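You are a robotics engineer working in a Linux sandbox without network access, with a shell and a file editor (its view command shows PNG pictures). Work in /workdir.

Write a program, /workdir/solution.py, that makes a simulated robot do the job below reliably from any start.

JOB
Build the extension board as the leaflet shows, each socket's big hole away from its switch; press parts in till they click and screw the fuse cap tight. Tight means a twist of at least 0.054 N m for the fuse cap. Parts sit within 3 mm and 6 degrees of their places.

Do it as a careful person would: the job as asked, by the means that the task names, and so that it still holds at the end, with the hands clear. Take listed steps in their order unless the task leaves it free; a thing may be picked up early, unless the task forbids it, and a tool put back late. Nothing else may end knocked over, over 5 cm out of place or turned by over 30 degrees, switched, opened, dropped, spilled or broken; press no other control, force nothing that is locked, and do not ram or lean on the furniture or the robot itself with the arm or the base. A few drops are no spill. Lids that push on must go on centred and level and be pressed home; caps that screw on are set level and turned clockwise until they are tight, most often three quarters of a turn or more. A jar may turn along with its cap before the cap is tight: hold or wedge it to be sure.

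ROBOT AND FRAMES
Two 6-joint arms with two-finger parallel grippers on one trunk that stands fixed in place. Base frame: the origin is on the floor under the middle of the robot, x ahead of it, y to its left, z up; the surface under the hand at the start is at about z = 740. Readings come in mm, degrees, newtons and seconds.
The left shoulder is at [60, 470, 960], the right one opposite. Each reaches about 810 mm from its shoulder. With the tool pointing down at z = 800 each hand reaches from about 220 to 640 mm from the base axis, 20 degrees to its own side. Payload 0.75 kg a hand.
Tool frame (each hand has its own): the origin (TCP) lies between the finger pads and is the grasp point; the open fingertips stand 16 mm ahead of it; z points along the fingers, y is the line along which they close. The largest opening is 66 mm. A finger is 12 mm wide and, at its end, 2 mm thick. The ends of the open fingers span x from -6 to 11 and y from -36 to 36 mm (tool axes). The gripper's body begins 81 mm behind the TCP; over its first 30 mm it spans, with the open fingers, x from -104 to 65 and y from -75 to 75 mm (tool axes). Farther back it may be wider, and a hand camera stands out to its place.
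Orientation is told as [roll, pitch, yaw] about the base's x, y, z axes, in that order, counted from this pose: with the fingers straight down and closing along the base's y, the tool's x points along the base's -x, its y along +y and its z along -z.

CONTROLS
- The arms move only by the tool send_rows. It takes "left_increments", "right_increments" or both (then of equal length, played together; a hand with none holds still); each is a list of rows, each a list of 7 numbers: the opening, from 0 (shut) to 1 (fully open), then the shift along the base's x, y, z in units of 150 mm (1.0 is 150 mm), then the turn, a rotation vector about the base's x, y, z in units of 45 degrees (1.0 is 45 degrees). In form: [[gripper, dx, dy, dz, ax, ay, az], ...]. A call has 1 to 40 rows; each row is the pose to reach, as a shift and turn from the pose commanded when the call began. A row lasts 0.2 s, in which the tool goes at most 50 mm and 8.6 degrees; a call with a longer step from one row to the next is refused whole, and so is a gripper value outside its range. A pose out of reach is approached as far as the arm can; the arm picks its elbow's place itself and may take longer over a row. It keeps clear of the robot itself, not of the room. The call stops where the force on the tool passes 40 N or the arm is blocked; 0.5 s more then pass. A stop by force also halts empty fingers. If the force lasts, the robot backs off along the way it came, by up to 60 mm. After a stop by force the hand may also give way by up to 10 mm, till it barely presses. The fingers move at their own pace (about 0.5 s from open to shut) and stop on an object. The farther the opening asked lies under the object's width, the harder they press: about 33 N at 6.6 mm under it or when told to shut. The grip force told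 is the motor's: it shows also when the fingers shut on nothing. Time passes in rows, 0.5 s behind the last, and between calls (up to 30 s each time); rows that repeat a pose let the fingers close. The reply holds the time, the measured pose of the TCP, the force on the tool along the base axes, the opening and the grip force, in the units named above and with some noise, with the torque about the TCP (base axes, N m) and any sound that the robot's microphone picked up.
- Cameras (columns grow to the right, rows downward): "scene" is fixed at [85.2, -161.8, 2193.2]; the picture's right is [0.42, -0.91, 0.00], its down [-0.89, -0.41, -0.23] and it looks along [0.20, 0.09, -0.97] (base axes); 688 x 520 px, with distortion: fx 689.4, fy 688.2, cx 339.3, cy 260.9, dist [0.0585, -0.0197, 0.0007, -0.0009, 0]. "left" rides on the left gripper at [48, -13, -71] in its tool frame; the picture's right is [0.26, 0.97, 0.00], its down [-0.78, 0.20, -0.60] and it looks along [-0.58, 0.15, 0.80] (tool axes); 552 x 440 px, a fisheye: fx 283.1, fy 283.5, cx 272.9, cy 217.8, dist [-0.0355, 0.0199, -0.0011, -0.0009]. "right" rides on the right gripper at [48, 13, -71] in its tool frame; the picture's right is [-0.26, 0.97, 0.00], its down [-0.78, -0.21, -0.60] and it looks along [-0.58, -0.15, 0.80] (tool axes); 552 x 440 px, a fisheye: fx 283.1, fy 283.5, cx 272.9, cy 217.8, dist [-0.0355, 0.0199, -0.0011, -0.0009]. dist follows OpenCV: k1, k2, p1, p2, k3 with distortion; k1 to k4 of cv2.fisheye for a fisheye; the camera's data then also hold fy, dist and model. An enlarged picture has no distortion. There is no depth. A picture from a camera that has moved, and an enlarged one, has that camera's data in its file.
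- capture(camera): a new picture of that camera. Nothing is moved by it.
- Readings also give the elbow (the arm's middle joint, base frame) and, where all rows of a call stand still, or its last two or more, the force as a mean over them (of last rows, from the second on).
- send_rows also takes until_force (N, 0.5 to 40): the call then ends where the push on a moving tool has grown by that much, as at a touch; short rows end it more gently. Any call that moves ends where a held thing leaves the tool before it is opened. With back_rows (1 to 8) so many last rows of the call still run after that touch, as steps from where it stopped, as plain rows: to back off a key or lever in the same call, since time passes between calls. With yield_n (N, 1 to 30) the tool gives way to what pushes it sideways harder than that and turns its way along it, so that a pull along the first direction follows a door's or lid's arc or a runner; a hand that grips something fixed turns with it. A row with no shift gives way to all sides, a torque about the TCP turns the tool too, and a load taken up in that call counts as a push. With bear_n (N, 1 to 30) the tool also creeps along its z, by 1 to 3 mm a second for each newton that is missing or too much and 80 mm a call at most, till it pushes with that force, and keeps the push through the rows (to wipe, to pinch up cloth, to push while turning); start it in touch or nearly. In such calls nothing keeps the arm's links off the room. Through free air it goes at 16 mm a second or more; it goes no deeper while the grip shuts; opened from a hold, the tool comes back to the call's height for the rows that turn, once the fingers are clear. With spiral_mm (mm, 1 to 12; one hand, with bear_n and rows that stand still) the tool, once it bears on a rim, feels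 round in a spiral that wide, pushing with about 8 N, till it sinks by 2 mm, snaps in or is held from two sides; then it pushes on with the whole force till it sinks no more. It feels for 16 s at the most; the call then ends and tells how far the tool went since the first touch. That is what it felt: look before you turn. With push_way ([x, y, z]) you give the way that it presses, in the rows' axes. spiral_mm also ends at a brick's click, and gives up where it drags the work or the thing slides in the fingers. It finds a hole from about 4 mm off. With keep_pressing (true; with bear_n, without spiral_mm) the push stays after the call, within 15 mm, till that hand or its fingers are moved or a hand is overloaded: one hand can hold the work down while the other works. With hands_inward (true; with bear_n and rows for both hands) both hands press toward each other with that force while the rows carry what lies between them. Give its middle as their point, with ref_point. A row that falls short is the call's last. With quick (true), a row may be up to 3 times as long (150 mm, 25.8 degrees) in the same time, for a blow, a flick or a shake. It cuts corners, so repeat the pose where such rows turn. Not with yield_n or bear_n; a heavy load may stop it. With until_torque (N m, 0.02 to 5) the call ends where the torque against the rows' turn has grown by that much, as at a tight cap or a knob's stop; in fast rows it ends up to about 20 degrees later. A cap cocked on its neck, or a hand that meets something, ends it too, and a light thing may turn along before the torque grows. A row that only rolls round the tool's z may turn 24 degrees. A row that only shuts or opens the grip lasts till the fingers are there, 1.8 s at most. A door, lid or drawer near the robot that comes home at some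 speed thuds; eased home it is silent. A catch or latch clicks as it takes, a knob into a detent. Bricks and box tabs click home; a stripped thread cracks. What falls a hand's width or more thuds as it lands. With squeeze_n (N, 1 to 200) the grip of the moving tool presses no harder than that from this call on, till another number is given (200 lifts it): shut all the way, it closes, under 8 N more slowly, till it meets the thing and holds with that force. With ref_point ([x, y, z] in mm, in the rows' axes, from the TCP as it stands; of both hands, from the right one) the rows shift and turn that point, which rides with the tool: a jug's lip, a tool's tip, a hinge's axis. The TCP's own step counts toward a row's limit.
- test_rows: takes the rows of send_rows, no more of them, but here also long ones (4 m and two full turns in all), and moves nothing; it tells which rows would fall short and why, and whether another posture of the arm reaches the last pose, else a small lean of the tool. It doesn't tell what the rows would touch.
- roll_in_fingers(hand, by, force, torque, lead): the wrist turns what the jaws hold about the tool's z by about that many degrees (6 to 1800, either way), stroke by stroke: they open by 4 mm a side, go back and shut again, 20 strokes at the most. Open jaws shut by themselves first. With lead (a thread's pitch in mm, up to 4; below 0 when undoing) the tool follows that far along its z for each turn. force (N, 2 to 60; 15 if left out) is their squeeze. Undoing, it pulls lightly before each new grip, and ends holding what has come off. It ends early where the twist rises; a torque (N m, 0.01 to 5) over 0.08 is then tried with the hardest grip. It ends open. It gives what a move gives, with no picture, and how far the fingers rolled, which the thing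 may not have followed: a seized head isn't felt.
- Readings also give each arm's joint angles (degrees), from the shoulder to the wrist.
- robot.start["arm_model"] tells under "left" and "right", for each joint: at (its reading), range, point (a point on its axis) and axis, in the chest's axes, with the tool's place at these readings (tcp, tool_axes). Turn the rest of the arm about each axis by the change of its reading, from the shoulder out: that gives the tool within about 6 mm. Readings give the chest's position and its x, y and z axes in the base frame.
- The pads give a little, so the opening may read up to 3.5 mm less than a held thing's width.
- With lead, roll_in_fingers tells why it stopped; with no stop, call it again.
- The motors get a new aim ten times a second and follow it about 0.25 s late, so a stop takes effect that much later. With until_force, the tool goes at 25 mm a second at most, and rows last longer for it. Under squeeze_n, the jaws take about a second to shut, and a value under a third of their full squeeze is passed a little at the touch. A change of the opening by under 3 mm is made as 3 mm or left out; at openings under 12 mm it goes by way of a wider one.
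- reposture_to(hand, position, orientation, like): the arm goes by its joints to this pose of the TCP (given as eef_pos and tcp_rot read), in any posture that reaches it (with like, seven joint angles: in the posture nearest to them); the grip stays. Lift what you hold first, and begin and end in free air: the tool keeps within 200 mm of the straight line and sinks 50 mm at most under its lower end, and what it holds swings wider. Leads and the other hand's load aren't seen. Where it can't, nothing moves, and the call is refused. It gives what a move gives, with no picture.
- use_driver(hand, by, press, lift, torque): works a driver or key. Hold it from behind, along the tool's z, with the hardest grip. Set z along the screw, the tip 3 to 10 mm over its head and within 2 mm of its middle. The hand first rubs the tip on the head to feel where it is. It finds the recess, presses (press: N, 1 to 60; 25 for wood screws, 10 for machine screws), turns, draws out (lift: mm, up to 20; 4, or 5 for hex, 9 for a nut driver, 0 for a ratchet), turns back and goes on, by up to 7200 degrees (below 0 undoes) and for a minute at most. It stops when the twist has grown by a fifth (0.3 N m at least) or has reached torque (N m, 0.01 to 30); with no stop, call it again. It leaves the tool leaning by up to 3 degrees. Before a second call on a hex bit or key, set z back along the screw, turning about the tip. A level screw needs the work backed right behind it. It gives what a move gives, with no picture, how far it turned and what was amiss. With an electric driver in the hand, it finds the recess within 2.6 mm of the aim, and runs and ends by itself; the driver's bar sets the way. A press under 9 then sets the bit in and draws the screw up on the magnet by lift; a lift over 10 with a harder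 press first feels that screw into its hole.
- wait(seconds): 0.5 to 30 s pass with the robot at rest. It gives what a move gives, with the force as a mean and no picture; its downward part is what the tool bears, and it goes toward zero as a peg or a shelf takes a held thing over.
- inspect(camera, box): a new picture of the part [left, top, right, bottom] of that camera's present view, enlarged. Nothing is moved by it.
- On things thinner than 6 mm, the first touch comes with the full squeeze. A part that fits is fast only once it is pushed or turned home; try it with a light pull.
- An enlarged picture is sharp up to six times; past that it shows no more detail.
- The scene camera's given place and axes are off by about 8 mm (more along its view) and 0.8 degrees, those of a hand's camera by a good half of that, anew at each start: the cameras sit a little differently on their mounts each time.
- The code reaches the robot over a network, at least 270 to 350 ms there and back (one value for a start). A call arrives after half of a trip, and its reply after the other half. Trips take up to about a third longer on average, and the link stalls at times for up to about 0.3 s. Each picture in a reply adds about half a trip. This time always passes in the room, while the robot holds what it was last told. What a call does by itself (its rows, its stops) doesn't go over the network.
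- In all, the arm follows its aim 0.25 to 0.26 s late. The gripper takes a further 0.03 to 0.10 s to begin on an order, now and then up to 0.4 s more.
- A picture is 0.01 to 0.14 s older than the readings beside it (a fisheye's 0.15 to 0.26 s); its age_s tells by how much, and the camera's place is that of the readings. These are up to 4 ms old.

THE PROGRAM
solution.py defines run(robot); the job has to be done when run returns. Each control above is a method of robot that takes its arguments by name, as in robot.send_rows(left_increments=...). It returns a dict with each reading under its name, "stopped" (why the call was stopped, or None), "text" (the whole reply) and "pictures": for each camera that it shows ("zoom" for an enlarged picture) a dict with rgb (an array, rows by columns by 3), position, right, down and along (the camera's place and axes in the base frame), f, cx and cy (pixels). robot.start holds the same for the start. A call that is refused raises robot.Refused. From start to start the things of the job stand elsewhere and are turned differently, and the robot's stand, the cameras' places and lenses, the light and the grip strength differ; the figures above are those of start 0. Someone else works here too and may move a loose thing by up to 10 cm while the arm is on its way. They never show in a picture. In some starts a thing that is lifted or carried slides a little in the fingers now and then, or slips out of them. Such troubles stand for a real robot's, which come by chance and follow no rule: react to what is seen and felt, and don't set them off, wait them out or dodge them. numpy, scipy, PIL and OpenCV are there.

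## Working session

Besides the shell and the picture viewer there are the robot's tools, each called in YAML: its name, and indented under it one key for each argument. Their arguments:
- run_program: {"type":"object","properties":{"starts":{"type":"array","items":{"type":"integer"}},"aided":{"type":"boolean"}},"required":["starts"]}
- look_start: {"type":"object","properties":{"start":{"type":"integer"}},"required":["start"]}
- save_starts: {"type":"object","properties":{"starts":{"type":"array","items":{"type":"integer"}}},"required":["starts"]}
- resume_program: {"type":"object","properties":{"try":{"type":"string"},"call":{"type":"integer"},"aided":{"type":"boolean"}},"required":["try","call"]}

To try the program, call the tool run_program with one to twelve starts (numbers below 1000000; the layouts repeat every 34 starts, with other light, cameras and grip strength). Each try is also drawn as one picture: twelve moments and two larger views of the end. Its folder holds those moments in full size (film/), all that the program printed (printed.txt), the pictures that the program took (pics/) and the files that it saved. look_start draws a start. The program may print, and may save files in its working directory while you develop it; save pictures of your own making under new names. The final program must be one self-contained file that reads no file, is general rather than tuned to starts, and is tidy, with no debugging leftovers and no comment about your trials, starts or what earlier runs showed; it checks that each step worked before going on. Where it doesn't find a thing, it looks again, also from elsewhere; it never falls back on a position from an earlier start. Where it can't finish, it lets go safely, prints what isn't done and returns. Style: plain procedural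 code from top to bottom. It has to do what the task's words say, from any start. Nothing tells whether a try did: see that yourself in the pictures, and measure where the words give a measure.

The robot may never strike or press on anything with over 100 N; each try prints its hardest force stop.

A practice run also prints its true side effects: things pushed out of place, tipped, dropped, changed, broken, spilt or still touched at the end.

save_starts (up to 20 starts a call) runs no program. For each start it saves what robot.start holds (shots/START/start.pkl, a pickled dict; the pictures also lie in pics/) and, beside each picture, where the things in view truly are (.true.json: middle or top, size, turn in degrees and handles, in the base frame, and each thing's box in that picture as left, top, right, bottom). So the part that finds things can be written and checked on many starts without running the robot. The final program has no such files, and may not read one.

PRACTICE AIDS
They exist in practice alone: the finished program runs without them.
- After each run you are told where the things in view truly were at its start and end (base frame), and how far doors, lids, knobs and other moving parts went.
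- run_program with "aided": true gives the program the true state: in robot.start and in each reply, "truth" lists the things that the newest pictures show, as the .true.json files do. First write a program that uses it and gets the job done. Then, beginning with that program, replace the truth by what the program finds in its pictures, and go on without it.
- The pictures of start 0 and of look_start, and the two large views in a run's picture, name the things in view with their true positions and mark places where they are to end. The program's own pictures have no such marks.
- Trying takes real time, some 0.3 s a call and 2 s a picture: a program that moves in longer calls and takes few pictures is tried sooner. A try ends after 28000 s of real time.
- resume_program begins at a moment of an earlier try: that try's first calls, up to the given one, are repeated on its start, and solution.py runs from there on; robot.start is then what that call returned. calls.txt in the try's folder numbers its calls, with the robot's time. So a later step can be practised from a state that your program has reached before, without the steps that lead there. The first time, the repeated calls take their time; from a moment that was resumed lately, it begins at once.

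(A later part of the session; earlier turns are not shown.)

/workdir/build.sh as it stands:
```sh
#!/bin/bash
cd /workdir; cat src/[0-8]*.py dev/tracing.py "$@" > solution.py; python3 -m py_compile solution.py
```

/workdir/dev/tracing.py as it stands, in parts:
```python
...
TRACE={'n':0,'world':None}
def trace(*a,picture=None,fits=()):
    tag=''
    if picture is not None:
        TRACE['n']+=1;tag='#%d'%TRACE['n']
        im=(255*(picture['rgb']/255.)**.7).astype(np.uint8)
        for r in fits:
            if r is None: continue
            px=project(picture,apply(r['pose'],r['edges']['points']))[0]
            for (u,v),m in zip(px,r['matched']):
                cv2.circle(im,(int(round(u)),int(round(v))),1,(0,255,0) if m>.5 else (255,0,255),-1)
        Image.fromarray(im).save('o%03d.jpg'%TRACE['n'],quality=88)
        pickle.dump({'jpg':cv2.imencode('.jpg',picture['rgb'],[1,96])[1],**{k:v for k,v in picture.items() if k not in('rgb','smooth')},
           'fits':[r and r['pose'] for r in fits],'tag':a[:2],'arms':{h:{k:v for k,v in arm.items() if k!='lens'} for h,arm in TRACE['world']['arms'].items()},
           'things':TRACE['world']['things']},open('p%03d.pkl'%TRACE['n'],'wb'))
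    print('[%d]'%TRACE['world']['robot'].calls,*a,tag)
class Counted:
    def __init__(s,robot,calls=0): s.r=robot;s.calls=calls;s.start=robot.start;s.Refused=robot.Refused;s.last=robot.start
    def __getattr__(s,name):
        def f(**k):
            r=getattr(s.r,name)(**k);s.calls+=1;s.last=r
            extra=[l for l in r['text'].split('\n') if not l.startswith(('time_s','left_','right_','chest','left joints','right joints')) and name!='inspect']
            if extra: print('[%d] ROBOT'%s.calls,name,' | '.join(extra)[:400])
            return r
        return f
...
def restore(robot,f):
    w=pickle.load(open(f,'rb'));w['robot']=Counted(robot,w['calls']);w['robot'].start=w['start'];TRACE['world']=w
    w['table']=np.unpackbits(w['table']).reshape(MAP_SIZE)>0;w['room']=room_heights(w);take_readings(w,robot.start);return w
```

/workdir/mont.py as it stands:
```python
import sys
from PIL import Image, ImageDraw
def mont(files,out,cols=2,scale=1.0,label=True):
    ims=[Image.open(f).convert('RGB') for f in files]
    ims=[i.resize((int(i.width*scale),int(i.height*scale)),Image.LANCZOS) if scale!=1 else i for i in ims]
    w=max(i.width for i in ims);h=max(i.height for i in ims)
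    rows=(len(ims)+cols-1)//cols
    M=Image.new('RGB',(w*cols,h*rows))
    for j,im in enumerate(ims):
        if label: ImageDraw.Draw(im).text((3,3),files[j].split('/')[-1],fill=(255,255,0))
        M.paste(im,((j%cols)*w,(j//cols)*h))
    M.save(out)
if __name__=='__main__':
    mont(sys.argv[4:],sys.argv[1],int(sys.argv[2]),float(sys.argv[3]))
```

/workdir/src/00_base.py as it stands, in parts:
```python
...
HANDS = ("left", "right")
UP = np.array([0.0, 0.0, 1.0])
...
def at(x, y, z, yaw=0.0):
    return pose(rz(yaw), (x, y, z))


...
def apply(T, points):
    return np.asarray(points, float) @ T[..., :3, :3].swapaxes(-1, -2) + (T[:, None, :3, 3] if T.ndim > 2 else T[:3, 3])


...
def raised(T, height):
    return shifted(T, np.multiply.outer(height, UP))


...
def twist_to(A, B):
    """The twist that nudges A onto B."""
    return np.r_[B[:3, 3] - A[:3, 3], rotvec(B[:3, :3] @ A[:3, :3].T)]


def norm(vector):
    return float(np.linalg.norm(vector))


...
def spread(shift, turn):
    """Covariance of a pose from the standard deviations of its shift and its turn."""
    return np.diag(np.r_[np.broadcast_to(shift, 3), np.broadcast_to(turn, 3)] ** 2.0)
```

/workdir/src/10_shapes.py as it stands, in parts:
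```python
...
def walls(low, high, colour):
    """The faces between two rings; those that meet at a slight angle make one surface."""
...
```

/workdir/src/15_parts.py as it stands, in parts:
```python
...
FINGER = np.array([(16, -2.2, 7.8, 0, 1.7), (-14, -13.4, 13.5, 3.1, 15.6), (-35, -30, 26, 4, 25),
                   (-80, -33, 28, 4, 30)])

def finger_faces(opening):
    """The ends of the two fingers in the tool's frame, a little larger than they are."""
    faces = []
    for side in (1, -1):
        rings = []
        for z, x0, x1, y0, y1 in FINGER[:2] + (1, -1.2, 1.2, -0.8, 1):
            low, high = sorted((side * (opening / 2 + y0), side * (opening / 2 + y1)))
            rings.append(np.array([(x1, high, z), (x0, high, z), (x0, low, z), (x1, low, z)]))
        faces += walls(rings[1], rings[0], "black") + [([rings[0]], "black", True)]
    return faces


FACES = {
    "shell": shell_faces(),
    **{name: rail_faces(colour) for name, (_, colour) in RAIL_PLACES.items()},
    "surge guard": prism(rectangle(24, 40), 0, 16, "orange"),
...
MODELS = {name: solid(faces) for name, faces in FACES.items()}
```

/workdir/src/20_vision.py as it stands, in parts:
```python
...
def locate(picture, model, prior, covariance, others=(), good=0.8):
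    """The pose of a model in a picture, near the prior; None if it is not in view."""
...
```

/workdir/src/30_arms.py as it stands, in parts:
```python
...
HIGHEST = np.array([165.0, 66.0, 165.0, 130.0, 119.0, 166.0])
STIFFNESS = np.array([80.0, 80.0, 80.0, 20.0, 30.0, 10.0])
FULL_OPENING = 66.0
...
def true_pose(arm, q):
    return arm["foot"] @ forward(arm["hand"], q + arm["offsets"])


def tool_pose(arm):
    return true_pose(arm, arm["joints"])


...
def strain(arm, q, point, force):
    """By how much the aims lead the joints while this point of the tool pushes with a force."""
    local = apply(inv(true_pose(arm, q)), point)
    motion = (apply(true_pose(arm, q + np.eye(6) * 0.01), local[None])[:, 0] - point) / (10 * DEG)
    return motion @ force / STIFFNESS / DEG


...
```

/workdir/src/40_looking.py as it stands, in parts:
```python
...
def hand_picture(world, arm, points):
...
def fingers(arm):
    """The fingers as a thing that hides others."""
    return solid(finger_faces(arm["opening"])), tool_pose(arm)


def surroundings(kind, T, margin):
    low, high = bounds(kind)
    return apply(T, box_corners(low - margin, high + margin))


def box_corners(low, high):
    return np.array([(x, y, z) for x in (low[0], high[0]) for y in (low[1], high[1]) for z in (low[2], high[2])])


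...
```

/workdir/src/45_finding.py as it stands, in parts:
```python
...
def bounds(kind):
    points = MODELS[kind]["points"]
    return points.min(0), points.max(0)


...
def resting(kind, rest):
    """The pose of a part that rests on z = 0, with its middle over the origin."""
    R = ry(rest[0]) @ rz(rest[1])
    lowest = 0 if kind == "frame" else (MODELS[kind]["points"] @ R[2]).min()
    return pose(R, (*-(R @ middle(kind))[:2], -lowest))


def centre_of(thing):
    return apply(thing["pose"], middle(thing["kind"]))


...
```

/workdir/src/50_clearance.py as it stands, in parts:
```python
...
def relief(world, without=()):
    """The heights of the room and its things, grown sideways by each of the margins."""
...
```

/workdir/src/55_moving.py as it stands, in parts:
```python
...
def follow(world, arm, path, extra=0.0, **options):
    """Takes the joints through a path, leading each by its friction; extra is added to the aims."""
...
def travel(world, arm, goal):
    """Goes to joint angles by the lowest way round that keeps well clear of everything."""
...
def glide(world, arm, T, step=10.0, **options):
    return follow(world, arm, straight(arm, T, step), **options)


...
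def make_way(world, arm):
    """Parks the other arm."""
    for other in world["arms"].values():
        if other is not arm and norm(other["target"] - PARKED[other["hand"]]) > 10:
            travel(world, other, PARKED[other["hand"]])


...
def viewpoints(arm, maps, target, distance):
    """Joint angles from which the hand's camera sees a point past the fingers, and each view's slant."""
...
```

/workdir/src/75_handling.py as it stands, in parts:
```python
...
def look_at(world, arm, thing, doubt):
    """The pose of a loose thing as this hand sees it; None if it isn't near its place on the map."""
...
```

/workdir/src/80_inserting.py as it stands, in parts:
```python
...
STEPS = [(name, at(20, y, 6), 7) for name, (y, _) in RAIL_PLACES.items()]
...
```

run_program:
  starts: [0]

```text
start 0: the program ran to its end; ended at 299 s after 106 calls; force stops 5, the hardest at 49 N; side effects: none; picture: runs/013_start0/film.png
truly, at the start (base frame, mm): board shell middle [438.0, 24.0, 757.0], turned -91.0 degrees; earth rail middle [377.0, 322.0, 748.0], turned -67.0 degrees; neutral rail middle [305.0, 364.0, 748.0], turned 87.0 degrees; live rail middle [247.0, 272.0, 748.0], turned 89.0 degrees; surge guard middle [242.0, -253.0, 748.0], turned 26.0 degrees; grid frame middle [564.0, 444.0, 746.0], turned -69.0 degrees; socket module middle [594.0, 174.0, 754.0], turned 115.0 degrees; switch module middle [458.0, -195.0, 751.0], turned 3.0 degrees; socket module middle [311.0, 103.0, 754.0], turned -75.0 degrees; switch module middle [285.0, -402.0, 751.0], turned 12.0 degrees; socket module middle [333.0, 35.0, 754.0], turned 176.0 degrees; switch module middle [342.0, -306.0, 751.0], turned 134.0 degrees; socket module middle [325.0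, -158.0, 754.0], turned 103.0 degrees; switch module middle [387.0, -382.0, 751.0], turned -23.0 degrees; charging module middle [303.0, -91.0, 751.0], turned -168.0 degrees; pilot lamp middle [556.0, 267.0, 747.0], turned 33.0 degrees
truly, at the end (base frame, mm): board shell middle [437.0, 25.0, 757.0], turned -91.0 degrees; earth rail middle [377.0, 322.0, 748.0], turned -67.0 degrees; neutral rail middle [305.0, 364.0, 748.0], turned 87.0 degrees; live rail middle [410.0, 5.0, 754.0], turned -91.0 degrees; cartridge fuse middle [596.0, -76.0, 760.0], turned -77.0 degrees; surge guard middle [242.0, -253.0, 748.0], turned 26.0 degrees; grid frame middle [564.0, 444.0, 746.0], turned -69.0 degrees; socket module middle [594.0, 174.0, 754.0], turned 115.0 degrees; switch module middle [458.0, -195.0, 751.0], turned 3.0 degrees; socket module middle [311.0, 103.0, 754.0], turned -75.0 degrees; switch module middle [285.0, -402.0, 751.0], turned 12.0 degrees; socket module middle [333.0, 35.0, 754.0], turned 176.0 degrees; switch module middle [342.0, -306.0, 751.0], turned 134.0 degrees; socket module middle [325.0, -158.0, 754.0], turned 103.0 degrees; switch module middle [387.0, -382.0, 751.0], turned -23.0 degrees; charging module middle [303.0, -91.0, 751.0], turned -168.0 degrees
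 -0.48 -0.86  0.06 -0.29 -0.02] [ 3.4 -3.4 33.3] [0.44, 0.02, -0.04] [-0.05  2.99  1.46 -0.82  0.58  0.02] 
[92] ROBOT send_rows stops so far: 1, the hardest at 40 N | stopped in row 3 (left hand): the force on the tool passed its limit at 40 N (the readings are from after the stop); the commanded pose is now the measured one
[92] 12 [-0.05 -0.1  -0.14  0.06 -0.39 -0.01] [-0.3  0.1  1.5] [0.08, 0.13, 0.02] [-0.06  4.8   2.14 -1.21  0.89  0.08] 
[93] ROBOT reposture_to stops so far: 1, the hardest at 40 N
[94] ROBOT send_rows stops so far: 2, the hardest at 44 N | stopped in row 5 (left hand): the force on the tool passed its limit at 44 N (the readings are from after the stop); the commanded pose is now the measured one
[94] 16 [-0.07  0.14 -0.18  0.06 -0.19 -0.03] [-0.4  0.3  2.2] [0.11, 0.14, 0.06] [ 0.16  6.42  2.36 -1.58  1.14  0.04] 
[95] ROBOT reposture_to stops so far: 2, the hardest at 44 N
[96] ROBOT send_rows stops so far: 3, the hardest at 47 N | stopped in row 4 (left hand): the force on the tool passed its limit at 47 N (the readings are from after the stop); the commanded pose is now the measured one
[96] 20 [ 0.02  0.48 -0.8   0.06  0.    0.15] [-0.9  0.8  2. ] [-0.09, 0.03, 0.02] [ 0.01  7.98  3.54 -1.66  1.14  0.04] 
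[97] ROBOT reposture_to stops so far: 3, the hardest at 47 N
[98] ROBOT send_rows stops so far: 4, the hardest at 48 N | stopped in row 4 (left hand): the force on the tool passed its limit at 48 N (the readings are from after the stop); the commanded pose is now the measured one
[98] 25 [ 0.01  0.68 -0.91  0.06  0.02  0.05] [-0.1 -0.5  2.1] [0.05, 0.13, 0.03] [-0.12  9.95  4.4  -1.97  1.5  -0.13] 
[99] ROBOT reposture_to stops so far: 4, the hardest at 48 N
[100] ROBOT send_rows stops so far: 5, the hardest at 49 N | stopped in row 4 (left hand): the force on the tool passed its limit at 49 N (the readings are from after the stop); the commanded pose is now the measured one
[100] 30 [-0.09  0.77 -0.91  0.06  0.02  0.04] [1.  0.5 1.8] [0.13, 0.11, 0.02] [-0.13 11.84  5.42 -2.31  1.83 -0.14] 
[101] ROBOT reposture_to stops so far: 5, the hardest at 49 N
[102] ROBOT send_rows stops so far: 5, the hardest at 49 N
[102] 0 [-0.21 -0.01 -0.85 -0.04  0.1   0.14] [-5.2  7.   1.9] 
[103] ROBOT send_rows stops so far: 5, the hardest at 49 N
[104] ROBOT send_rows stops so far: 5, the hardest at 49 N
[105] board 0.75 [-0.37  1.31  1.93 -0.06  0.33 -0.14] #31
[106] look live rail [np.float64(0.5)] [-0.61  0.36 -0.65 -0.18  2.41 -0.05] #32
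```

```bash
cd /workdir && cat runs/013_start0/printed.txt | cut -c1-230
```

```text
[10] [('shell', np.float64(1.1)), ('cover', np.float64(1.41)), ('frame', np.float64(1.39)), ('block', np.float64(1.21)), ('live rail', np.float64(1.26)), ('neutral rail', np.float64(1.33)), ('earth rail', np.float64(1.33)), ('sock
[12] view left [-46.  27.  76.  -9.  66.  -3.] 0.77 [0.] #1
[14] view left [-90.  -2. 136.  80.  56.  14.] 0.74 [0. 0.] #2
[16] view left [-91.  56.  34.  58. 108.  79.] 0.74 [0. 0. 0.] #3
[19] view left [-11.  -2. 140. -83.  54.  30.] 0.74 [1. 0. 0. 1.] #4
[21] view left [-10.  59.  29. -59. 109. -62.] 0.86 [1. 1. 1. 2. 6.] #5
[23] view left [-51. -16. 130. -16.  22. -79.] 0.76 [ 1.  1.  1.  2. 11.  7.] #6
[25] view left [ -64.   57.   40.   29.   91. -125.] 0.81 [ 1.  2.  2.  3. 18.  4. 18.] #7
[28] view left [-46.  57.  35. -12.  79. 115.] 0.76 [ 1.  4.  1.  3. 30.  3. 11.  4.] #8
[30] view left [-94.  28.  86.  61.  81.  87.] 0.8 [ 1.  3.  2.  3. 37.  3.  9.  3.  1.] #9
[33] view left [ -7.  29.  84. -61.  80. -68.] 0.86 [ 1.  4.  2.  3. 25.  4. 14.  5.  1.  2.] #10
[36] view left [-63.  23. 114.  77.  29.  91.] 0.77 [ 2.  4.  2.  3. 24.  4. 15.  5.  1.  2.  3.] #11
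[36] errors [ -1.27  -0.13   0.09   4.93   1.86   1.53   9.02 -20.91   2.04   0.56   0.02   0.99   2.16   2.83  -0.04  -0.18  -0.01] [0.15 0.17 0.07 0.03 0.04 0.51 1.08 1.06 0.91 0.11 0.13 0.42 0.62 0.48 0.08 0.08 0.49] 
True 32.663891316
[39] view right [48. 30. 71.  9. 68.  5.] 0.74 [0.] #12
[41] view right [ 89.   1. 133. -80.  55. -15.] 0.74 [0. 0.] #13
[44] view right [ 15.  -1. 138.  85.  52. -28.] 0.79 [1. 0. 0.] #14
[46] view right [ 92.  58.  32. -57. 109. -58.] 0.8 [1. 1. 0. 0.] #15
[48] view right [ 54. -13. 127.  12.  22.  85.] 0.83 [1. 1. 0. 1. 1.] #16
[50] view right [ 26.  62.  25.  45.  94. 109.] 0.84 [ 3.  3.  1.  2.  4. 17.] #17
[53] view right [  30.   58.   27.   30.   94. -128.] 0.84 [ 2.  5.  2.  4. 10.  7.  3.] #18
[55] view right [ 68.  55.  41. -29.  72. 115.] 0.77 [2. 5. 2. 4. 8. 9. 4. 1.] #19
[57] view right [ 9. 35. 76. 61. 81. 91.] 0.85 [ 2.  5.  2.  3.  8. 11.  4.  1.  1.] #20
[60] view right [  64.   26.  108.  -73.   31. -115.] 0.79 [ 2.  3.  2.  4. 11. 10.  4.  1.  1.  1.] #21
[62] view right [ 93.  31.  80. -61.  82. -90.] 0.77 [ 2.  3.  2.  4. 11. 11.  4.  1.  1.  1.  2.] #22
[62] errors [  0.75   0.51  -0.05  -1.07  -2.77  -0.1   -3.04 -18.02   3.09  -0.32  -0.35  -0.37   3.95  -3.95   0.12  -0.09  -0.05] [0.12 0.15 0.06 0.02 0.04 0.51 1.01 0.9  0.86 0.11 0.11 0.43 0.56 0.53 0.06 0.07 0.49] 
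True 38.078453883
CHECKPOINT cal 62
[62] plan live rail left True 2.8 [414.58  -9.96 746.  ] tilts [5, 5] 
[65] look live rail [np.float64(0.88)] [-1.05  3.55  1.36 -0.13  0.59 -0.33] #23
[68] at grasp [-0.28  0.18  0.82  0.24  0.11 -0.32] [-0.2  0.4  2.3] 
[69] shut 6.8 8.3 [-0.33  0.03  0.4   0.13  0.02 -0.34] [ 1.8 -2.3 13.1] 
[71] in hand live rail 0.64 [-0.72  0.36  3.09  1.81 -0.9  -0.16] #24
[73] in hand live rail 0.66 [ 0.89 -1.14 -0.49  4.08  0.53 -0.29] #25
[73] board 0.61 [-0.7  -0.14 -0.66  0.25 -0.27 -0.14] #26
True [-0.45 -0.31 -0.61 -0.15 -0.24 -0.01] [-0.06 -0.11  0.03  0.04 -0.05 -0.01]
[77] in hand live rail 0.73 [ 0.76 -0.26  0.57  1.66 -1.05  0.13] #27
[77] board 0.58 [ 0.46 -0.3   0.03 -0.05  0.18  0.1 ] #28
False [ 0.76 -1.97  1.93 -0.4  -0.32 -0.36] [-0.02 -0.08 -0.15 -0.21  0.17  0.09]
[83] in hand live rail 0.72 [-0.09 -1.02 -1.09  3.6   0.78 -0.53] #29
[83] board 0.57 [ 0.28 -1.05  0.19  0.22 -0.02  0.16] #30
True [-0.17  0.25 -0.56 -0.02  0.18  0.12] [-0.02  0.08 -0.17 -0.06  0.2  -0.17]
CHECKPOINT above 85
[86] 7 [-0.23  0.24  6.43 -0.02  0.2  -0.01] [ 0.2 -0.9  1.2] 
[87] 4 [-0.7   0.2   3.12  0.17 -0.   -0.01] [-1.5  2.3  2.3] 
[88] 1 [-0.34  0.05  1.83  0.06 -0.2  -0.01] [0.7 0.3 2.8] 
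[89] -1 [-0.17 -0.36  1.5  -0.03 -0.2  -0.02] [-1.3  2.4  3.8] 
[90] 4 [-0.26 -0.26 -0.48  0.06 -0.19 -0.03] [ 2.  -2.5 19.7] [0.3, 0.14, 0.04] [-0.07  1.4   0.57 -0.42  0.25 -0.08] 
[91] 8 [-0.16 -0.48 -0.86  0.06 -0.29 -0.02] [ 3.4 -3.4 33.3] [0.44, 0.02, -0.04] [-0.05  2.99  1.46 -0.82  0.58  0.02] 
[92] ROBOT send_rows stops so far: 1, the hardest at 40 N | stopped in row 3 (left hand): the force on the tool passed its limit at 40 N (the readings are from after the stop); the commanded pose is now the measured one
[92] 12 [-0.05 -0.1  -0.14  0.06 -0.39 -0.01] [-0.3  0.1  1.5] [0.08, 0.13, 0.02] [-0.06  4.8   2.14 -1.21  0.89  0.08] 
[93] ROBOT reposture_to stops so far: 1, the hardest at 40 N
[94] ROBOT send_rows stops so far: 2, the hardest at 44 N | stopped in row 5 (left hand): the force on the tool passed its limit at 44 N (the readings are from after the stop); the commanded pose is now the measured one
[94] 16 [-0.07  0.14 -0.18  0.06 -0.19 -0.03] [-0.4  0.3  2.2] [0.11, 0.14, 0.06] [ 0.16  6.42  2.36 -1.58  1.14  0.04] 
[95] ROBOT reposture_to stops so far: 2, the hardest at 44 N
[96] ROBOT send_rows stops so far: 3, the hardest at 47 N | stopped in row 4 (left hand): the force on the tool passed its limit at 47 N (the readings are from after the stop); the commanded pose is now the measured one
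[96] 20 [ 0.02  0.48 -0.8   0.06  0.    0.15] [-0.9  0.8  2. ] [-0.09, 0.03, 0.02] [ 0.01  7.98  3.54 -1.66  1.14  0.04] 
[97] ROBOT reposture_to stops so far: 3, the hardest at 47 N
[98] ROBOT send_rows stops so far: 4, the hardest at 48 N | stopped in row 4 (left hand): the force on the tool passed its limit at 48 N (the readings are from after the stop); the commanded pose is now the measured one
[98] 25 [ 0.01  0.68 -0.91  0.06  0.02  0.05] [-0.1 -0.5  2.1] [0.05, 0.13, 0.03] [-0.12  9.95  4.4  -1.97  1.5  -0.13] 
[99] ROBOT reposture_to stops so far: 4, the hardest at 48 N
[100] ROBOT send_rows stops so far: 5, the hardest at 49 N | stopped in row 4 (left hand): the force on the tool passed its limit at 49 N (the readings are from after the stop); the commanded pose is now the measured one
[100] 30 [-0.09  0.77 -0.91  0.06  0.02  0.04] [1.  0.5 1.8] [0.13, 0.11, 0.02] [-0.13 11.84  5.42 -2.31  1.83 -0.14] 
[101] ROBOT reposture_to stops so far: 5, the hardest at 49 N
[102] ROBOT send_rows stops so far: 5, the hardest at 49 N
[102] 0 [-0.21 -0.01 -0.85 -0.04  0.1   0.14] [-5.2  7.   1.9] 
[103] ROBOT send_rows stops so far: 5, the hardest at 49 N
[104] ROBOT send_rows stops so far: 5, the hardest at 49 N
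[105] board 0.75 [-0.37  1.31  1.93 -0.06  0.33 -0.14] #31
[106] look live rail [np.float64(0.5)] [-0.61  0.36 -0.65 -0.18  2.41 -0.05] #32
```

```bash
cd /workdir && python3 mont.py v/a.png 3 0.8 runs/013_start0/o0{23,24,25,26,29,30,31,32}.jpg
```

```text
(no output)
```

View /workdir/v/a.png

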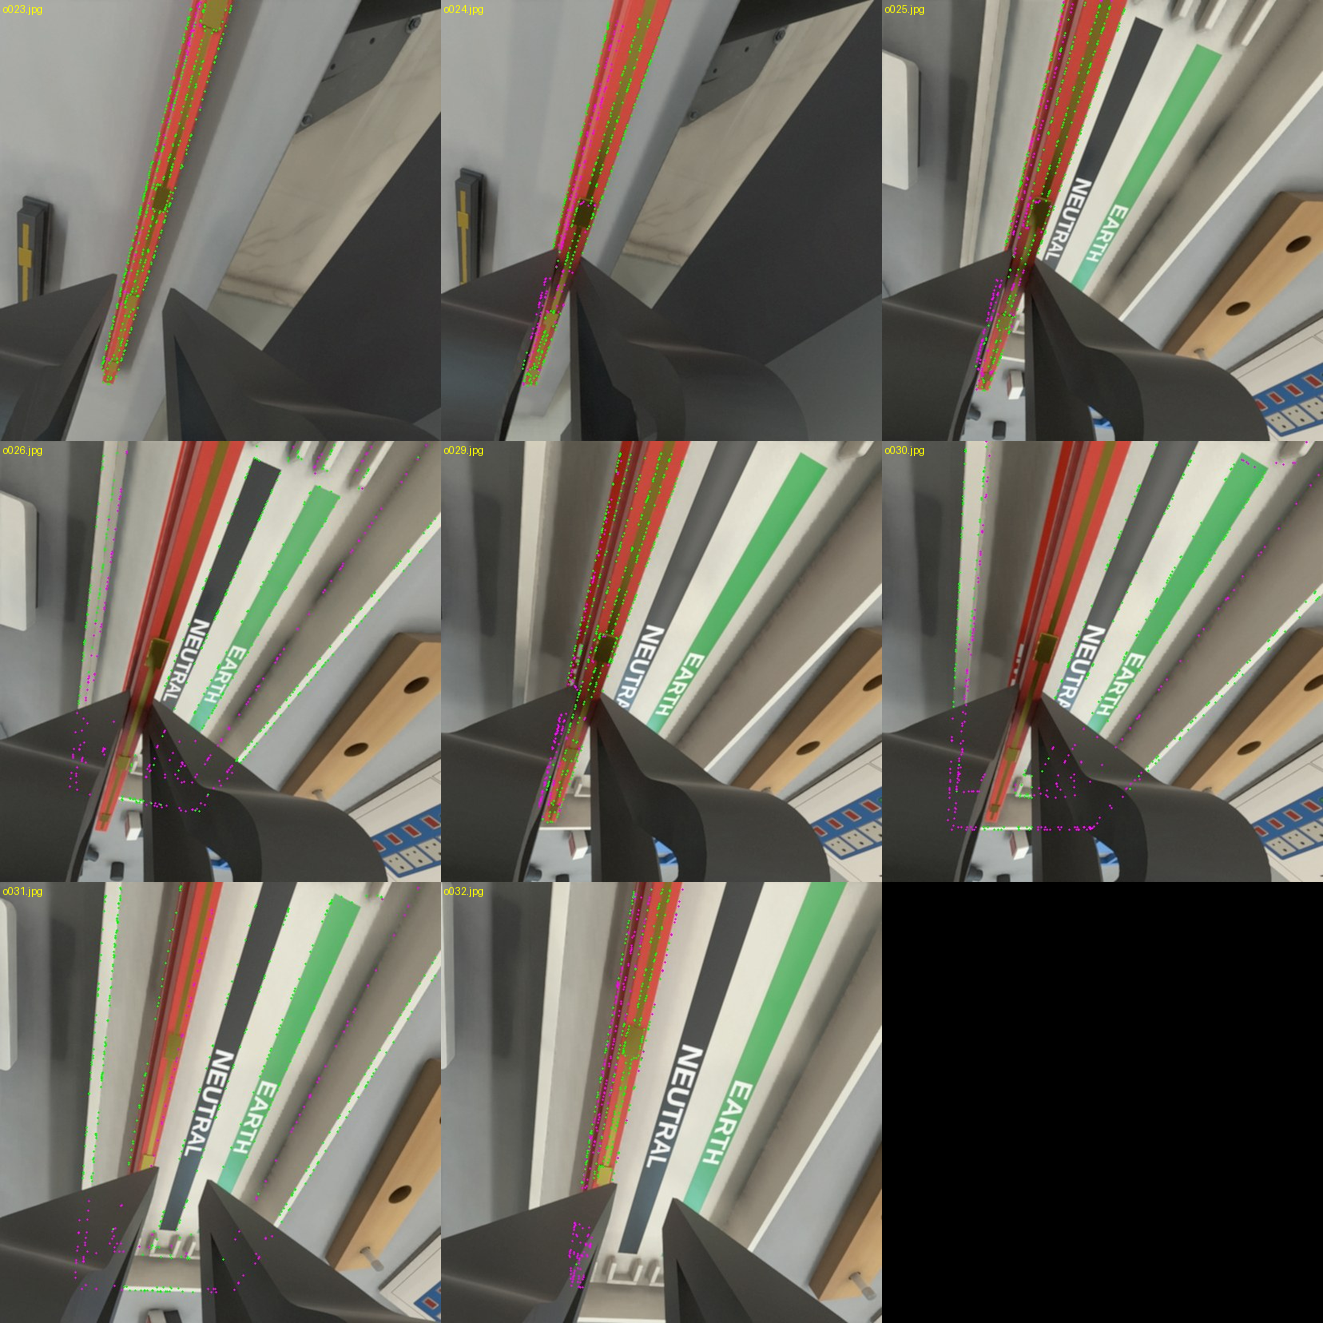

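```bash
cd /workdir && python3 - <<'EOF'
s=open('src/30_arms.py').read()
s=s.replace('[80.0, 80.0, 80.0, 20.0, 30.0, 10.0]','[43.0, 265.0, 227.0, 10.0, 37.0, 10.0]')
open('src/30_arms.py','w').write(s)
s=open('dev/tracing.py').read()
s=s.replace("if not l.startswith(('time_s','left_','right_','chest','left joints','right joints')) and name!='inspect']",
"if l.split(':')[0].replace('left_','').replace('right_','') not in KNOWN and 'joints allow' not in l and name!='inspect']")
s=s.replace("class Counted","KNOWN=('time_s','eef_pos','tcp_rot','wrist_force','mean force','moment','opening','gripper_force','joint angles','elbow','chest position','chest axes','stops so far')\nclass Counted")
s=s.replace("    print('[%d]'%TRACE['world']['robot'].calls,*a,tag)","    print('[%d]'%TRACE['world']['robot'].calls,*[str(x).replace('np.float64','') for x in a],tag)")
open('dev/tracing.py','w').write(s)
EOF
cat > dev/e9.py <<'EOF'
def run(robot):
    world=restore(robot,'/workdir/runs/013_start0/ck_above.pkl');arm=world['arms']['left']
    kind,place,guide=STEPS[0];thing=arm['held']
    T=raised(true_pose(arm,arm['target']),-(guide+4))
    for h in (guide,guide-3,1,-1):
        glide(world,arm,raised(T,h),2);trace(h,twist_to(T,tool_pose(arm)),arm['force'])
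    for F in (2,4,6,8,12,16,20,25,30):
        e=strain(arm,arm['target'],apply(T,(2,0,12)),-UP*F)
        r=follow(world,arm,[arm['target']]*3,extra=e);trace(F,twist_to(T,tool_pose(arm)),arm['force'],r[arm['hand']+'_moment'],arm['aim']-arm['joints'])
    print([k for k in r if k not in robot.start])
    for h in (0,2,4,7,10):
        glide(world,arm,raised(T,h),2);trace(h,twist_to(T,tool_pose(arm)),arm['force'])
    pic=hand_picture(world,arm,surroundings(kind,thing['pose'] if 0 else tool_pose(arm)@arm['in hand'],25))
    trace('x',picture=pic)
EOF
./build.sh dev/e9.py
```

```text
(no output)
```

resume_program:
  try: "013_start0"
  call: 85

```text
start 0: the program ran to its end; ended at 297 s after 19 calls; force stops 0; side effects: xb live is still touched; picture: runs/014_start0/film.png
truly, at the start (base frame, mm): board shell middle [438.0, 24.0, 757.0], turned -91.0 degrees; earth rail middle [377.0, 322.0, 748.0], turned -67.0 degrees; neutral rail middle [305.0, 364.0, 748.0], turned 87.0 degrees; live rail middle [247.0, 272.0, 748.0], turned 89.0 degrees; surge guard middle [242.0, -253.0, 748.0], turned 26.0 degrees; grid frame middle [564.0, 444.0, 746.0], turned -69.0 degrees; socket module middle [594.0, 174.0, 754.0], turned 115.0 degrees; switch module middle [458.0, -195.0, 751.0], turned 3.0 degrees; socket module middle [311.0, 103.0, 754.0], turned -75.0 degrees; switch module middle [285.0, -402.0, 751.0], turned 12.0 degrees; socket module middle [333.0, 35.0, 754.0], turned 176.0 degrees; switch module middle [342.0, -306.0, 751.0], turned 134.0 degrees; socket module middle [325.0, -158.0, 754.0], turned 103.0 degrees; switch module middle [387.0, -382.0, 751.0], turned -23.0 degrees; charging module middle [303.0, -91.0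, 751.0], turned -168.0 degrees; pilot lamp middle [556.0, 267.0, 747.0], turned 33.0 degrees
truly, at the end (base frame, mm): board shell middle [437.0, 25.0, 757.0], turned -91.0 degrees; earth rail middle [377.0, 322.0, 748.0], turned -67.0 degrees; neutral rail middle [305.0, 364.0, 748.0], turned 87.0 degrees; live rail middle [408.0, 7.0, 762.0], turned -91.0 degrees; cartridge fuse middle [596.0, -76.0, 760.0], turned -77.0 degrees; surge guard middle [242.0, -253.0, 748.0], turned 26.0 degrees; grid frame middle [564.0, 444.0, 746.0], turned -69.0 degrees; socket module middle [594.0, 174.0, 754.0], turned 115.0 degrees; switch module middle [458.0, -195.0, 751.0], turned 3.0 degrees; socket module middle [311.0, 103.0, 754.0], turned -75.0 degrees; switch module middle [285.0, -402.0, 751.0], turned 12.0 degrees; socket module middle [333.0, 35.0, 754.0], turned 176.0 degrees; switch module middle [342.0, -306.0, 751.0], turned 134.0 degrees; socket module middle [325.0, -158.0, 754.0], turned 103.0 degrees; switch module middle [387.0, -382.0, 751.0], turned -23.0 degrees; charging module middle [303.0, -91.0, 751.0], turned -168.0 degrees
[86] 7 [ 0.02 -0.29  6.69 -0.22  0.1  -0.02] [ 1.5 -1.6  2.5] 
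[87] 4 [-0.4   0.4   3.32  0.17  0.   -0.01] [-1.2  0.9  1.1] 
[88] 1 [-0.42  0.18  1.73  0.17 -0.09 -0.11] [-0.2  0.8  3. ] 
[89] -1 [-0.14 -0.15  1.12  0.06 -0.2  -0.01] [-1.3  4.6  5.3] 
[90] 2 [-0.21  0.17 -0.44 -0.04  0.01  0.04] [-3.8  5.2  6. ] [-0.09, -0.15, -0.05] [-0.18  0.05 -0.22 -0.14  0.12 -0.24] 
[91] 4 [-0.21  0.09 -0.46 -0.04  0.11  0.04] [-1.6  5.3  8.8] [-0.09, -0.15, -0.06] [-0.21  0.25  0.04 -0.29  0.11 -0.35] 
[92] 6 [-0.11 -0.   -0.56 -0.04  0.11  0.04] [ 3.4 -4.  13.3] [0.43, 0.1, -0.05] [-0.22  0.46  0.25 -0.57  0.19 -0.36] 
[93] 8 [-0.14 -0.11 -0.58 -0.14  0.11  0.13] [ 2.9 -3.8 15.1] [0.49, -0.03, -0.09] [-0.24  0.75  0.32 -0.81  0.42 -0.28] 
[94] 12 [-0.22 -0.07 -0.68 -0.35  0.41  0.18] [ 5.1 -3.1 16.8] [0.44, -0.1, -0.12] [-0.38  1.26  0.61 -0.9   0.65 -0.56] 
[95] 16 [-0.18 -0.03 -0.77 -0.56  0.7   0.44] [ 2.5 -0.6 21.1] [0.27, -0.25, -0.26] [-0.51  1.75  0.93 -1.04  0.85 -0.62] 
[96] 20 [-0.13  0.   -0.94 -0.66  0.91  0.41] [ 6.  -5.9 26.2] [0.22, -0.14, -0.27] [-0.62  2.22  1.28 -1.29  1.02 -0.89] 
[97] 25 [-0.15  0.08 -0.99 -0.97  1.4   0.63] [ 6.5 -4.7 27.9] [-0.05, -0.25, -0.36] [-0.84  2.84  1.7  -1.26  1.24 -1.21] 
[98] 30 [-0.09  0.21 -1.15 -1.08  1.6   0.7 ] [ 8.5 -6.3 32.9] [0.3, -0.33, -0.39] [-0.95  3.45  2.09 -1.67  1.47 -1.37] 
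['left_mean force', 'right_mean force']
[99] 0 [-0.31  0.61  0.04  0.25  0.09  0.27] [-0.2  1.5 -0.5] 
[100] 2 [-0.76  1.15  0.58  0.45  0.19  0.28] [ 6.8 -8.8 -3.7] 
[101] 4 [-0.45  0.73  2.57  0.36  0.08  0.3 ] [ 5.8 -6.8 -4.7] 
[102] 7 [-0.51  1.04  5.68  0.36  0.07  0.32] [ 4.8 -6.4 -3.9] 
[103] 10 [-1.41  2.4   6.45  0.76  0.28  0.23] [ 2.7 -3.  -4.6] 
[104] x #1
```

```bash
cd /workdir && cat dev/bundle.py; cat > dev/e10.py <<'EOF'
def run(robot):
    world=restore(robot,'/workdir/runs/013_start0/ck_cal.pkl')
    maps=relief(world);done=set()
    for side in HANDS:
      for thing in world['things']:
        kind=thing['kind'];c=centre_of(thing)
        if kind in done or kind in('shell','neutral rail','live rail') or ('left' if c[1]>0 else 'right')!=side: continue
        done.add(kind);arm=world['arms'][side];make_way(world,arm)
        if kind=='charger': thing['pose']=at(306,-106,740,-168)@resting('charger',(82.9,0));c=centre_of(thing)
        big=np.ptp(bounds(kind),axis=0)[0]>100
        q,slant=viewpoints(arm,maps,c,200 if big else 170);q,slant=q[slant<62],slant[slant<62]
        eyes=apply(true_pose(arm,q),arm['camera'][None,:3,3])[:,0];nov=-slant
        for k in range(6):
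            i=(nov-np.abs(q-arm['joints']).sum(1)*.03).argmax();travel(world,arm,q[i])
            d=np.linalg.norm(eyes-eyes[i],axis=1);nov=np.minimum(nov,d) if k else d
            if k==0:
                seen=look_at(world,arm,thing,7)
                if seen is not None: thing['pose']=seen
            P=surroundings(kind,thing['pose'],4)
            if big and k: P=apply(thing['pose'],box_corners((-60,-58*(kind in('frame','cover'))-10,0),(40,58*(kind in('frame','cover'))+10,16))+((-1)**k*(bounds(kind)[1][0]-50)+10,0,0))
            pic=hand_picture(world,arm,P)
            fit=locate(pic,MODELS[kind],thing['pose'],spread(1.5,1),[fingers(arm)])
            trace('view',kind,fit and round(fit['score'],2),fit and twist_to(thing['pose'],fit['pose']),picture=pic,fits=[fit])
EOF
python3 - <<'EOF'
s=open('/workdir/src/15_parts.py').read()
a=s.index('def finger_faces');b=s.index('FACES = {')
s=s[:a]+'''def finger_faces(opening):
    """The two fingers in the tool's frame, a little larger than they are."""
    faces = []
    for side in (1, -1):
        rings = []
        for z, x0, x1, y0, y1 in FINGER + (1, -1.2, 1.2, -0.8, 1):
            low, high = sorted((side * (opening / 2 + y0), side * (opening / 2 + y1)))
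            rings.append(np.array([(x1, high, z), (x0, high, z), (x0, low, z), (x1, low, z)]))
        faces += [([rings[0]], "black", True)]
        for end, root in zip(rings, rings[1:]):
            faces += walls(root, end, "black")
    return faces


'''+s[b:]
open('/workdir/src/15_parts.py','w').write(s)
EOF
./build.sh dev/e10.py
```

```text
exec(open('dev/vutil.py').read())
def segs(model):
    a=[];b=[]
    for rings in model['rings']:
        for s in rings:
            i=np.arange(s.start,s.stop);a.append(i);b.append(np.roll(i,-1))
    return np.concatenate(a),np.concatenate(b)
def bundle(build,par,free,views,rounds=(8,5,3,3,3),sig=2.0,out=None,cols=4,scale=.8,cov=None):
    """views: list of [pic, T, others]"""
    par=dict(par);p0=dict(par)
    for reach in rounds:
        m=solid(build(par));a,b=segs(m);V=m['points']
        dV=[]
        for k in free:
            q=dict(par);q[k]+=0.01;dV.append((solid(build(q))['points']-V)/0.01)
        dV=np.array(dV);n=len(free)
        H=np.eye(n)/sig**2;g=np.array([(p0[k]-par[k]) for k in free])/sig**2;fits=[]
        for v in views:
            pic,T,others=v[:3];C=v[3] if len(v)>3 else spread(20,5)
            r=refine(pic,m,T,T,C,others,reaches=(reach,));v[1]=T=r['pose'];fits.append(r)
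            e=model_edges(pic,m,T,others,count=2000);X=e['points']
            d=V[b]-V[a];t=np.clip(np.einsum('nsk,sk->ns',X[:,None]-V[a],d)/((d*d).sum(1)+1e-9),0,1)
            dist=np.linalg.norm(V[a]+t[...,None]*d-X[:,None],axis=2);s=dist.argmin(1);t=t[np.arange(len(s)),s]
            X=V[a[s]]+t[:,None]*d[s]
            px,mo=pixel_motion(pic,T,X);off,st,seen=find_edges(pic,e,px,reach)
            J=np.einsum('nk,nkj->nj',e['normals'],mo)
            dX=dV[:,a[s]]*(1-t)[:,None]+dV[:,b[s]]*t[:,None]
            K=np.einsum('nj,pnj->np',J[:,:3],dX@T[:3,:3].T)
            w=st*np.maximum(1-(off/(reach+.5))**2,0)**2*.3
            A=J.T@(J*w[:,None])+np.linalg.inv(C);B=K.T@(J*w[:,None])
            H+=K.T@(K*w[:,None])-B@np.linalg.solve(A,B.T);g+=K.T@(w*off)-B@np.linalg.solve(A,J.T@(w*off))
        dp=np.linalg.solve(H,g)
        for k,x in zip(free,dp): par[k]+=x
    sd=np.sqrt(np.diag(np.linalg.inv(H)))
    print(' '.join(f'{k}={par[k]:.2f}({s:.2f})' for k,s in zip(free,sd)))
    print('scores',[round(r['score'],2) for r in fits])
    if out: grid([overlay(v[0],[r]) for v,r in zip(views,fits)],cols,out,scale)
    return par,fits
def hand_cov(pic,T,shift=6,turn=3,own=spread(1,1)):
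    L=lever(T[:3,3]-pic['pose'][:3,3]);return L@spread(shift,turn)@L.T+own
def handview(i,m,Ts,own=spread(3,2),rec=[]):
    if not rec: rec+=pickle.load(open('runs/006_start0/rec.pkl','rb'))
    pic=mkpic(rec[i][4])
    if not isinstance(Ts,list): Ts=[Ts]
    fs=[locate(pic,m,T,hand_cov(pic,T,own=own)) for T in Ts]
    r=max([f for f in fs if f],key=lambda f:f['score'])
    return [pic,r['pose'],()]
def sceneview(f,m,Ts,own=spread(3,2)):
    pic=loadpic(f)
    if not isinstance(Ts,list): Ts=[Ts]
    Ts=[shifted(T,(12,-12,0)) for T in Ts]
    fs=[locate(pic,m,T,spread((8,8,8),(1,1,2))+own) for T in Ts]
    r=max([f for f in fs if f],key=lambda f:f['score'])
    return [pic,r['pose'],(),spread(5,.5)]
```

resume_program:
  try: "013_start0"
  call: 62

```text
start 0: the program ran to its end; ended at 630 s after 149 calls; force stops 0; side effects: none; picture: runs/015_start0/film.png
truly, at the start (base frame, mm): board shell middle [438.0, 24.0, 757.0], turned -91.0 degrees; earth rail middle [377.0, 322.0, 748.0], turned -67.0 degrees; neutral rail middle [305.0, 364.0, 748.0], turned 87.0 degrees; live rail middle [247.0, 272.0, 748.0], turned 89.0 degrees; surge guard middle [242.0, -253.0, 748.0], turned 26.0 degrees; grid frame middle [564.0, 444.0, 746.0], turned -69.0 degrees; socket module middle [594.0, 174.0, 754.0], turned 115.0 degrees; switch module middle [458.0, -195.0, 751.0], turned 3.0 degrees; socket module middle [311.0, 103.0, 754.0], turned -75.0 degrees; switch module middle [285.0, -402.0, 751.0], turned 12.0 degrees; socket module middle [333.0, 35.0, 754.0], turned 176.0 degrees; switch module middle [342.0, -306.0, 751.0], turned 134.0 degrees; socket module middle [325.0, -158.0, 754.0], turned 103.0 degrees; switch module middle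 [387.0, -382.0, 751.0], turned -23.0 degrees; charging module middle [303.0, -91.0, 751.0], turned -168.0 degrees; pilot lamp middle [556.0, 267.0, 747.0], turned 33.0 degrees
truly, at the end (base frame, mm): board shell middle [438.0, 24.0, 757.0], turned -91.0 degrees; earth rail middle [377.0, 322.0, 748.0], turned -67.0 degrees; neutral rail middle [305.0, 364.0, 748.0], turned 87.0 degrees; live rail middle [247.0, 272.0, 748.0], turned 89.0 degrees; cartridge fuse middle [596.0, -76.0, 760.0], turned -77.0 degrees; surge guard middle [242.0, -253.0, 748.0], turned 26.0 degrees; grid frame middle [564.0, 444.0, 746.0], turned -69.0 degrees; socket module middle [594.0, 174.0, 754.0], turned 115.0 degrees; switch module middle [458.0, -195.0, 751.0], turned 3.0 degrees; socket module middle [311.0, 103.0, 754.0], turned -75.0 degrees; switch module middle [285.0, -402.0, 751.0], turned 12.0 degrees; socket module middle [333.0, 35.0, 754.0], turned 176.0 degrees; switch module middle [342.0, -306.0, 751.0], turned 134.0 degrees; socket module middle [325.0, -158.0, 754.0], turned 103.0 degrees; switch module middle [387.0, -382.0, 751.0], turned -23.0 degrees; charging module middle [303.0, -91.0, 751.0], turned -168.0 degrees
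.26] #39
[138] view cover 0.96 [-0.31  0.08  0.28 -0.25 -0.12  0.02] #40
[140] view cover 0.06 [-1.37 -0.34  0.34 -0.    0.44 -0.17] #41
[142] view cover 0.07 [-0.53 -0.12 -0.45  0.12  0.6  -0.86] #42
[144] look block [(0.51)] [ 1.38 -1.07  1.05  0.25 -0.23 -0.8 ] #43
[145] view block 0.53 [ 0.23 -0.23  0.07  0.8  -0.    0.09] #44
[147] view block 0.87 [ 1.33 -3.03 -2.08 -0.75 -0.13 -0.98] #45
[149] view block 0.89 [-0.6  -2.16 -1.25  0.82  0.72  1.65] #46
[152] view block 0.59 [ 0.19 -5.47  0.41  1.68  1.28  0.55] #47
[154] view block 0.85 [-0.68  0.2  -1.72 -0.56  0.36 -0.01] #48
[156] view block 0.82 [-1.02 -3.48 -0.18 -0.71  1.53 -0.01] #49
[158] look surge guard [(0.94)] [-5.83 -2.42  0.27 -0.12 -0.04 -0.08] #50
[159] view surge guard 0.92 [ 0.11  0.01 -0.26  0.1  -0.67  0.06] #51
[161] view surge guard 0.82 [-0.72 -2.53 -1.29 -0.49  0.49  0.75] #52
[164] view surge guard 0.77 [-0.81 -0.7  -0.78  0.05  0.38 -0.16] #53
[166] view surge guard 0.71 [ 0.25  2.71 -1.19  0.6  -0.11  0.22] #54
[168] view surge guard 0.74 [ 0.51 -0.12 -0.69  0.21 -0.24  0.13] #55
[170] view surge guard 0.91 [-0.16 -0.92 -0.54 -0.18  0.46  0.01] #56
[172] look switch [(0.67)] [-3.54 -3.74  1.44  1.96  1.45 -0.56] #57
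[173] view switch 0.54 [-0.32  0.02  0.94  0.7   0.65  0.09] #58
[175] view switch 0.59 [-0.24 -0.26 -0.63 -1.87 -2.49 -0.82] #59
[178] view switch 0.8 [ 0.4  -0.31 -1.86 -2.2  -1.36 -0.04] #60
[180] view switch 0.59 [ 0.37  0.56 -0.99 -2.49 -1.93 -1.32] #61
[183] view switch 0.53 [-0.7  -1.46 -1.11 -3.06 -2.34  0.69] #62
[185] view switch 0.64 [-1.62  1.03  0.48 -3.15 -1.01 -0.62] #63
[187] look holder [(0.97)] [-3.36 -4.81 -2.65  0.2  -0.51 -1.71] #64
[188] view holder 0.83 [ 0.14  0.06  2.74 -0.07 -0.98 -0.03] #65
[190] view holder 0.69 [-1.42  4.67  0.69 -1.1   0.03  2.15] #66
[192] view holder 0.71 [ 1.63 -0.84  1.81 -0.45 -1.45  0.11] #67
[194] view holder 0.65 [-0.97 -2.83  2.33 -0.66 -1.63 -0.35] #68
[196] view holder 0.75 [-5.   -0.36 -0.3  -0.02 -0.16 -1.67] #69
[198] view holder 0.62 [ 0.17  0.83  3.16 -0.87 -1.3   0.  ] #70
[200] look cap [(1.0)] [-5.72 -5.05 -9.93  0.06 -0.17 -1.18] #71
[201] view cap 0.78 [-0.38 -0.33 -1.12 -0.72 -0.34  1.07] #72
[203] view cap 0.41 [ 3.38 -4.62  2.45 -0.16  0.1   0.97] #73
[205] view cap 0.42 [ 3.66  4.54  0.99 -0.66  0.57 -0.41] #74
[207] view cap 0.4 [-4.2   3.89  1.98 -0.41  0.07 -0.35] #75
[209] view cap 0.77 [-4.37 -7.39  4.06 -3.5   2.55 -0.24] #76
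[211] view cap 0.35 [ 4.81  0.68 -0.44 -0.91 -0.07  0.47] #77
```

```bash
cd /workdir && head -40 runs/015_start0/printed.txt | cut -c1-120 | grep -v "view" ; python3 mont.py v/a.png 6 0.46 runs/015_start0/o0{02,03,04,05,06,07,09,10,11,12,13,14,16,17,18,19,20,21,23,24,25,26,27,28,30,31,32,33,34,35}.jpg
```

```text
[65] look frame [(0.69)] [5.85 8.24 0.7  0.1  0.02 0.21] #1
[78] look earth rail [(0.91)] [1.24 6.23 0.38 0.   0.24 0.06] #8
[91] look socket [(0.99), (0.64), (0.73), (0.6)] [ 3.33  1.59  0.36  0.03 -0.24 -0.75] #15
[104] look lamp [(0.83)] [ 4.8   4.91 -3.59 -0.26  0.08 -1.49] #22
[117] look charger [(0.52), (0.8)] [ -24.88   -5.92   -0.93    0.68   -0.11 -179.29] #29
[131] look cover [(0.98)] [-0.5  -5.44 -0.31  0.16  0.04 -0.29] #36
```

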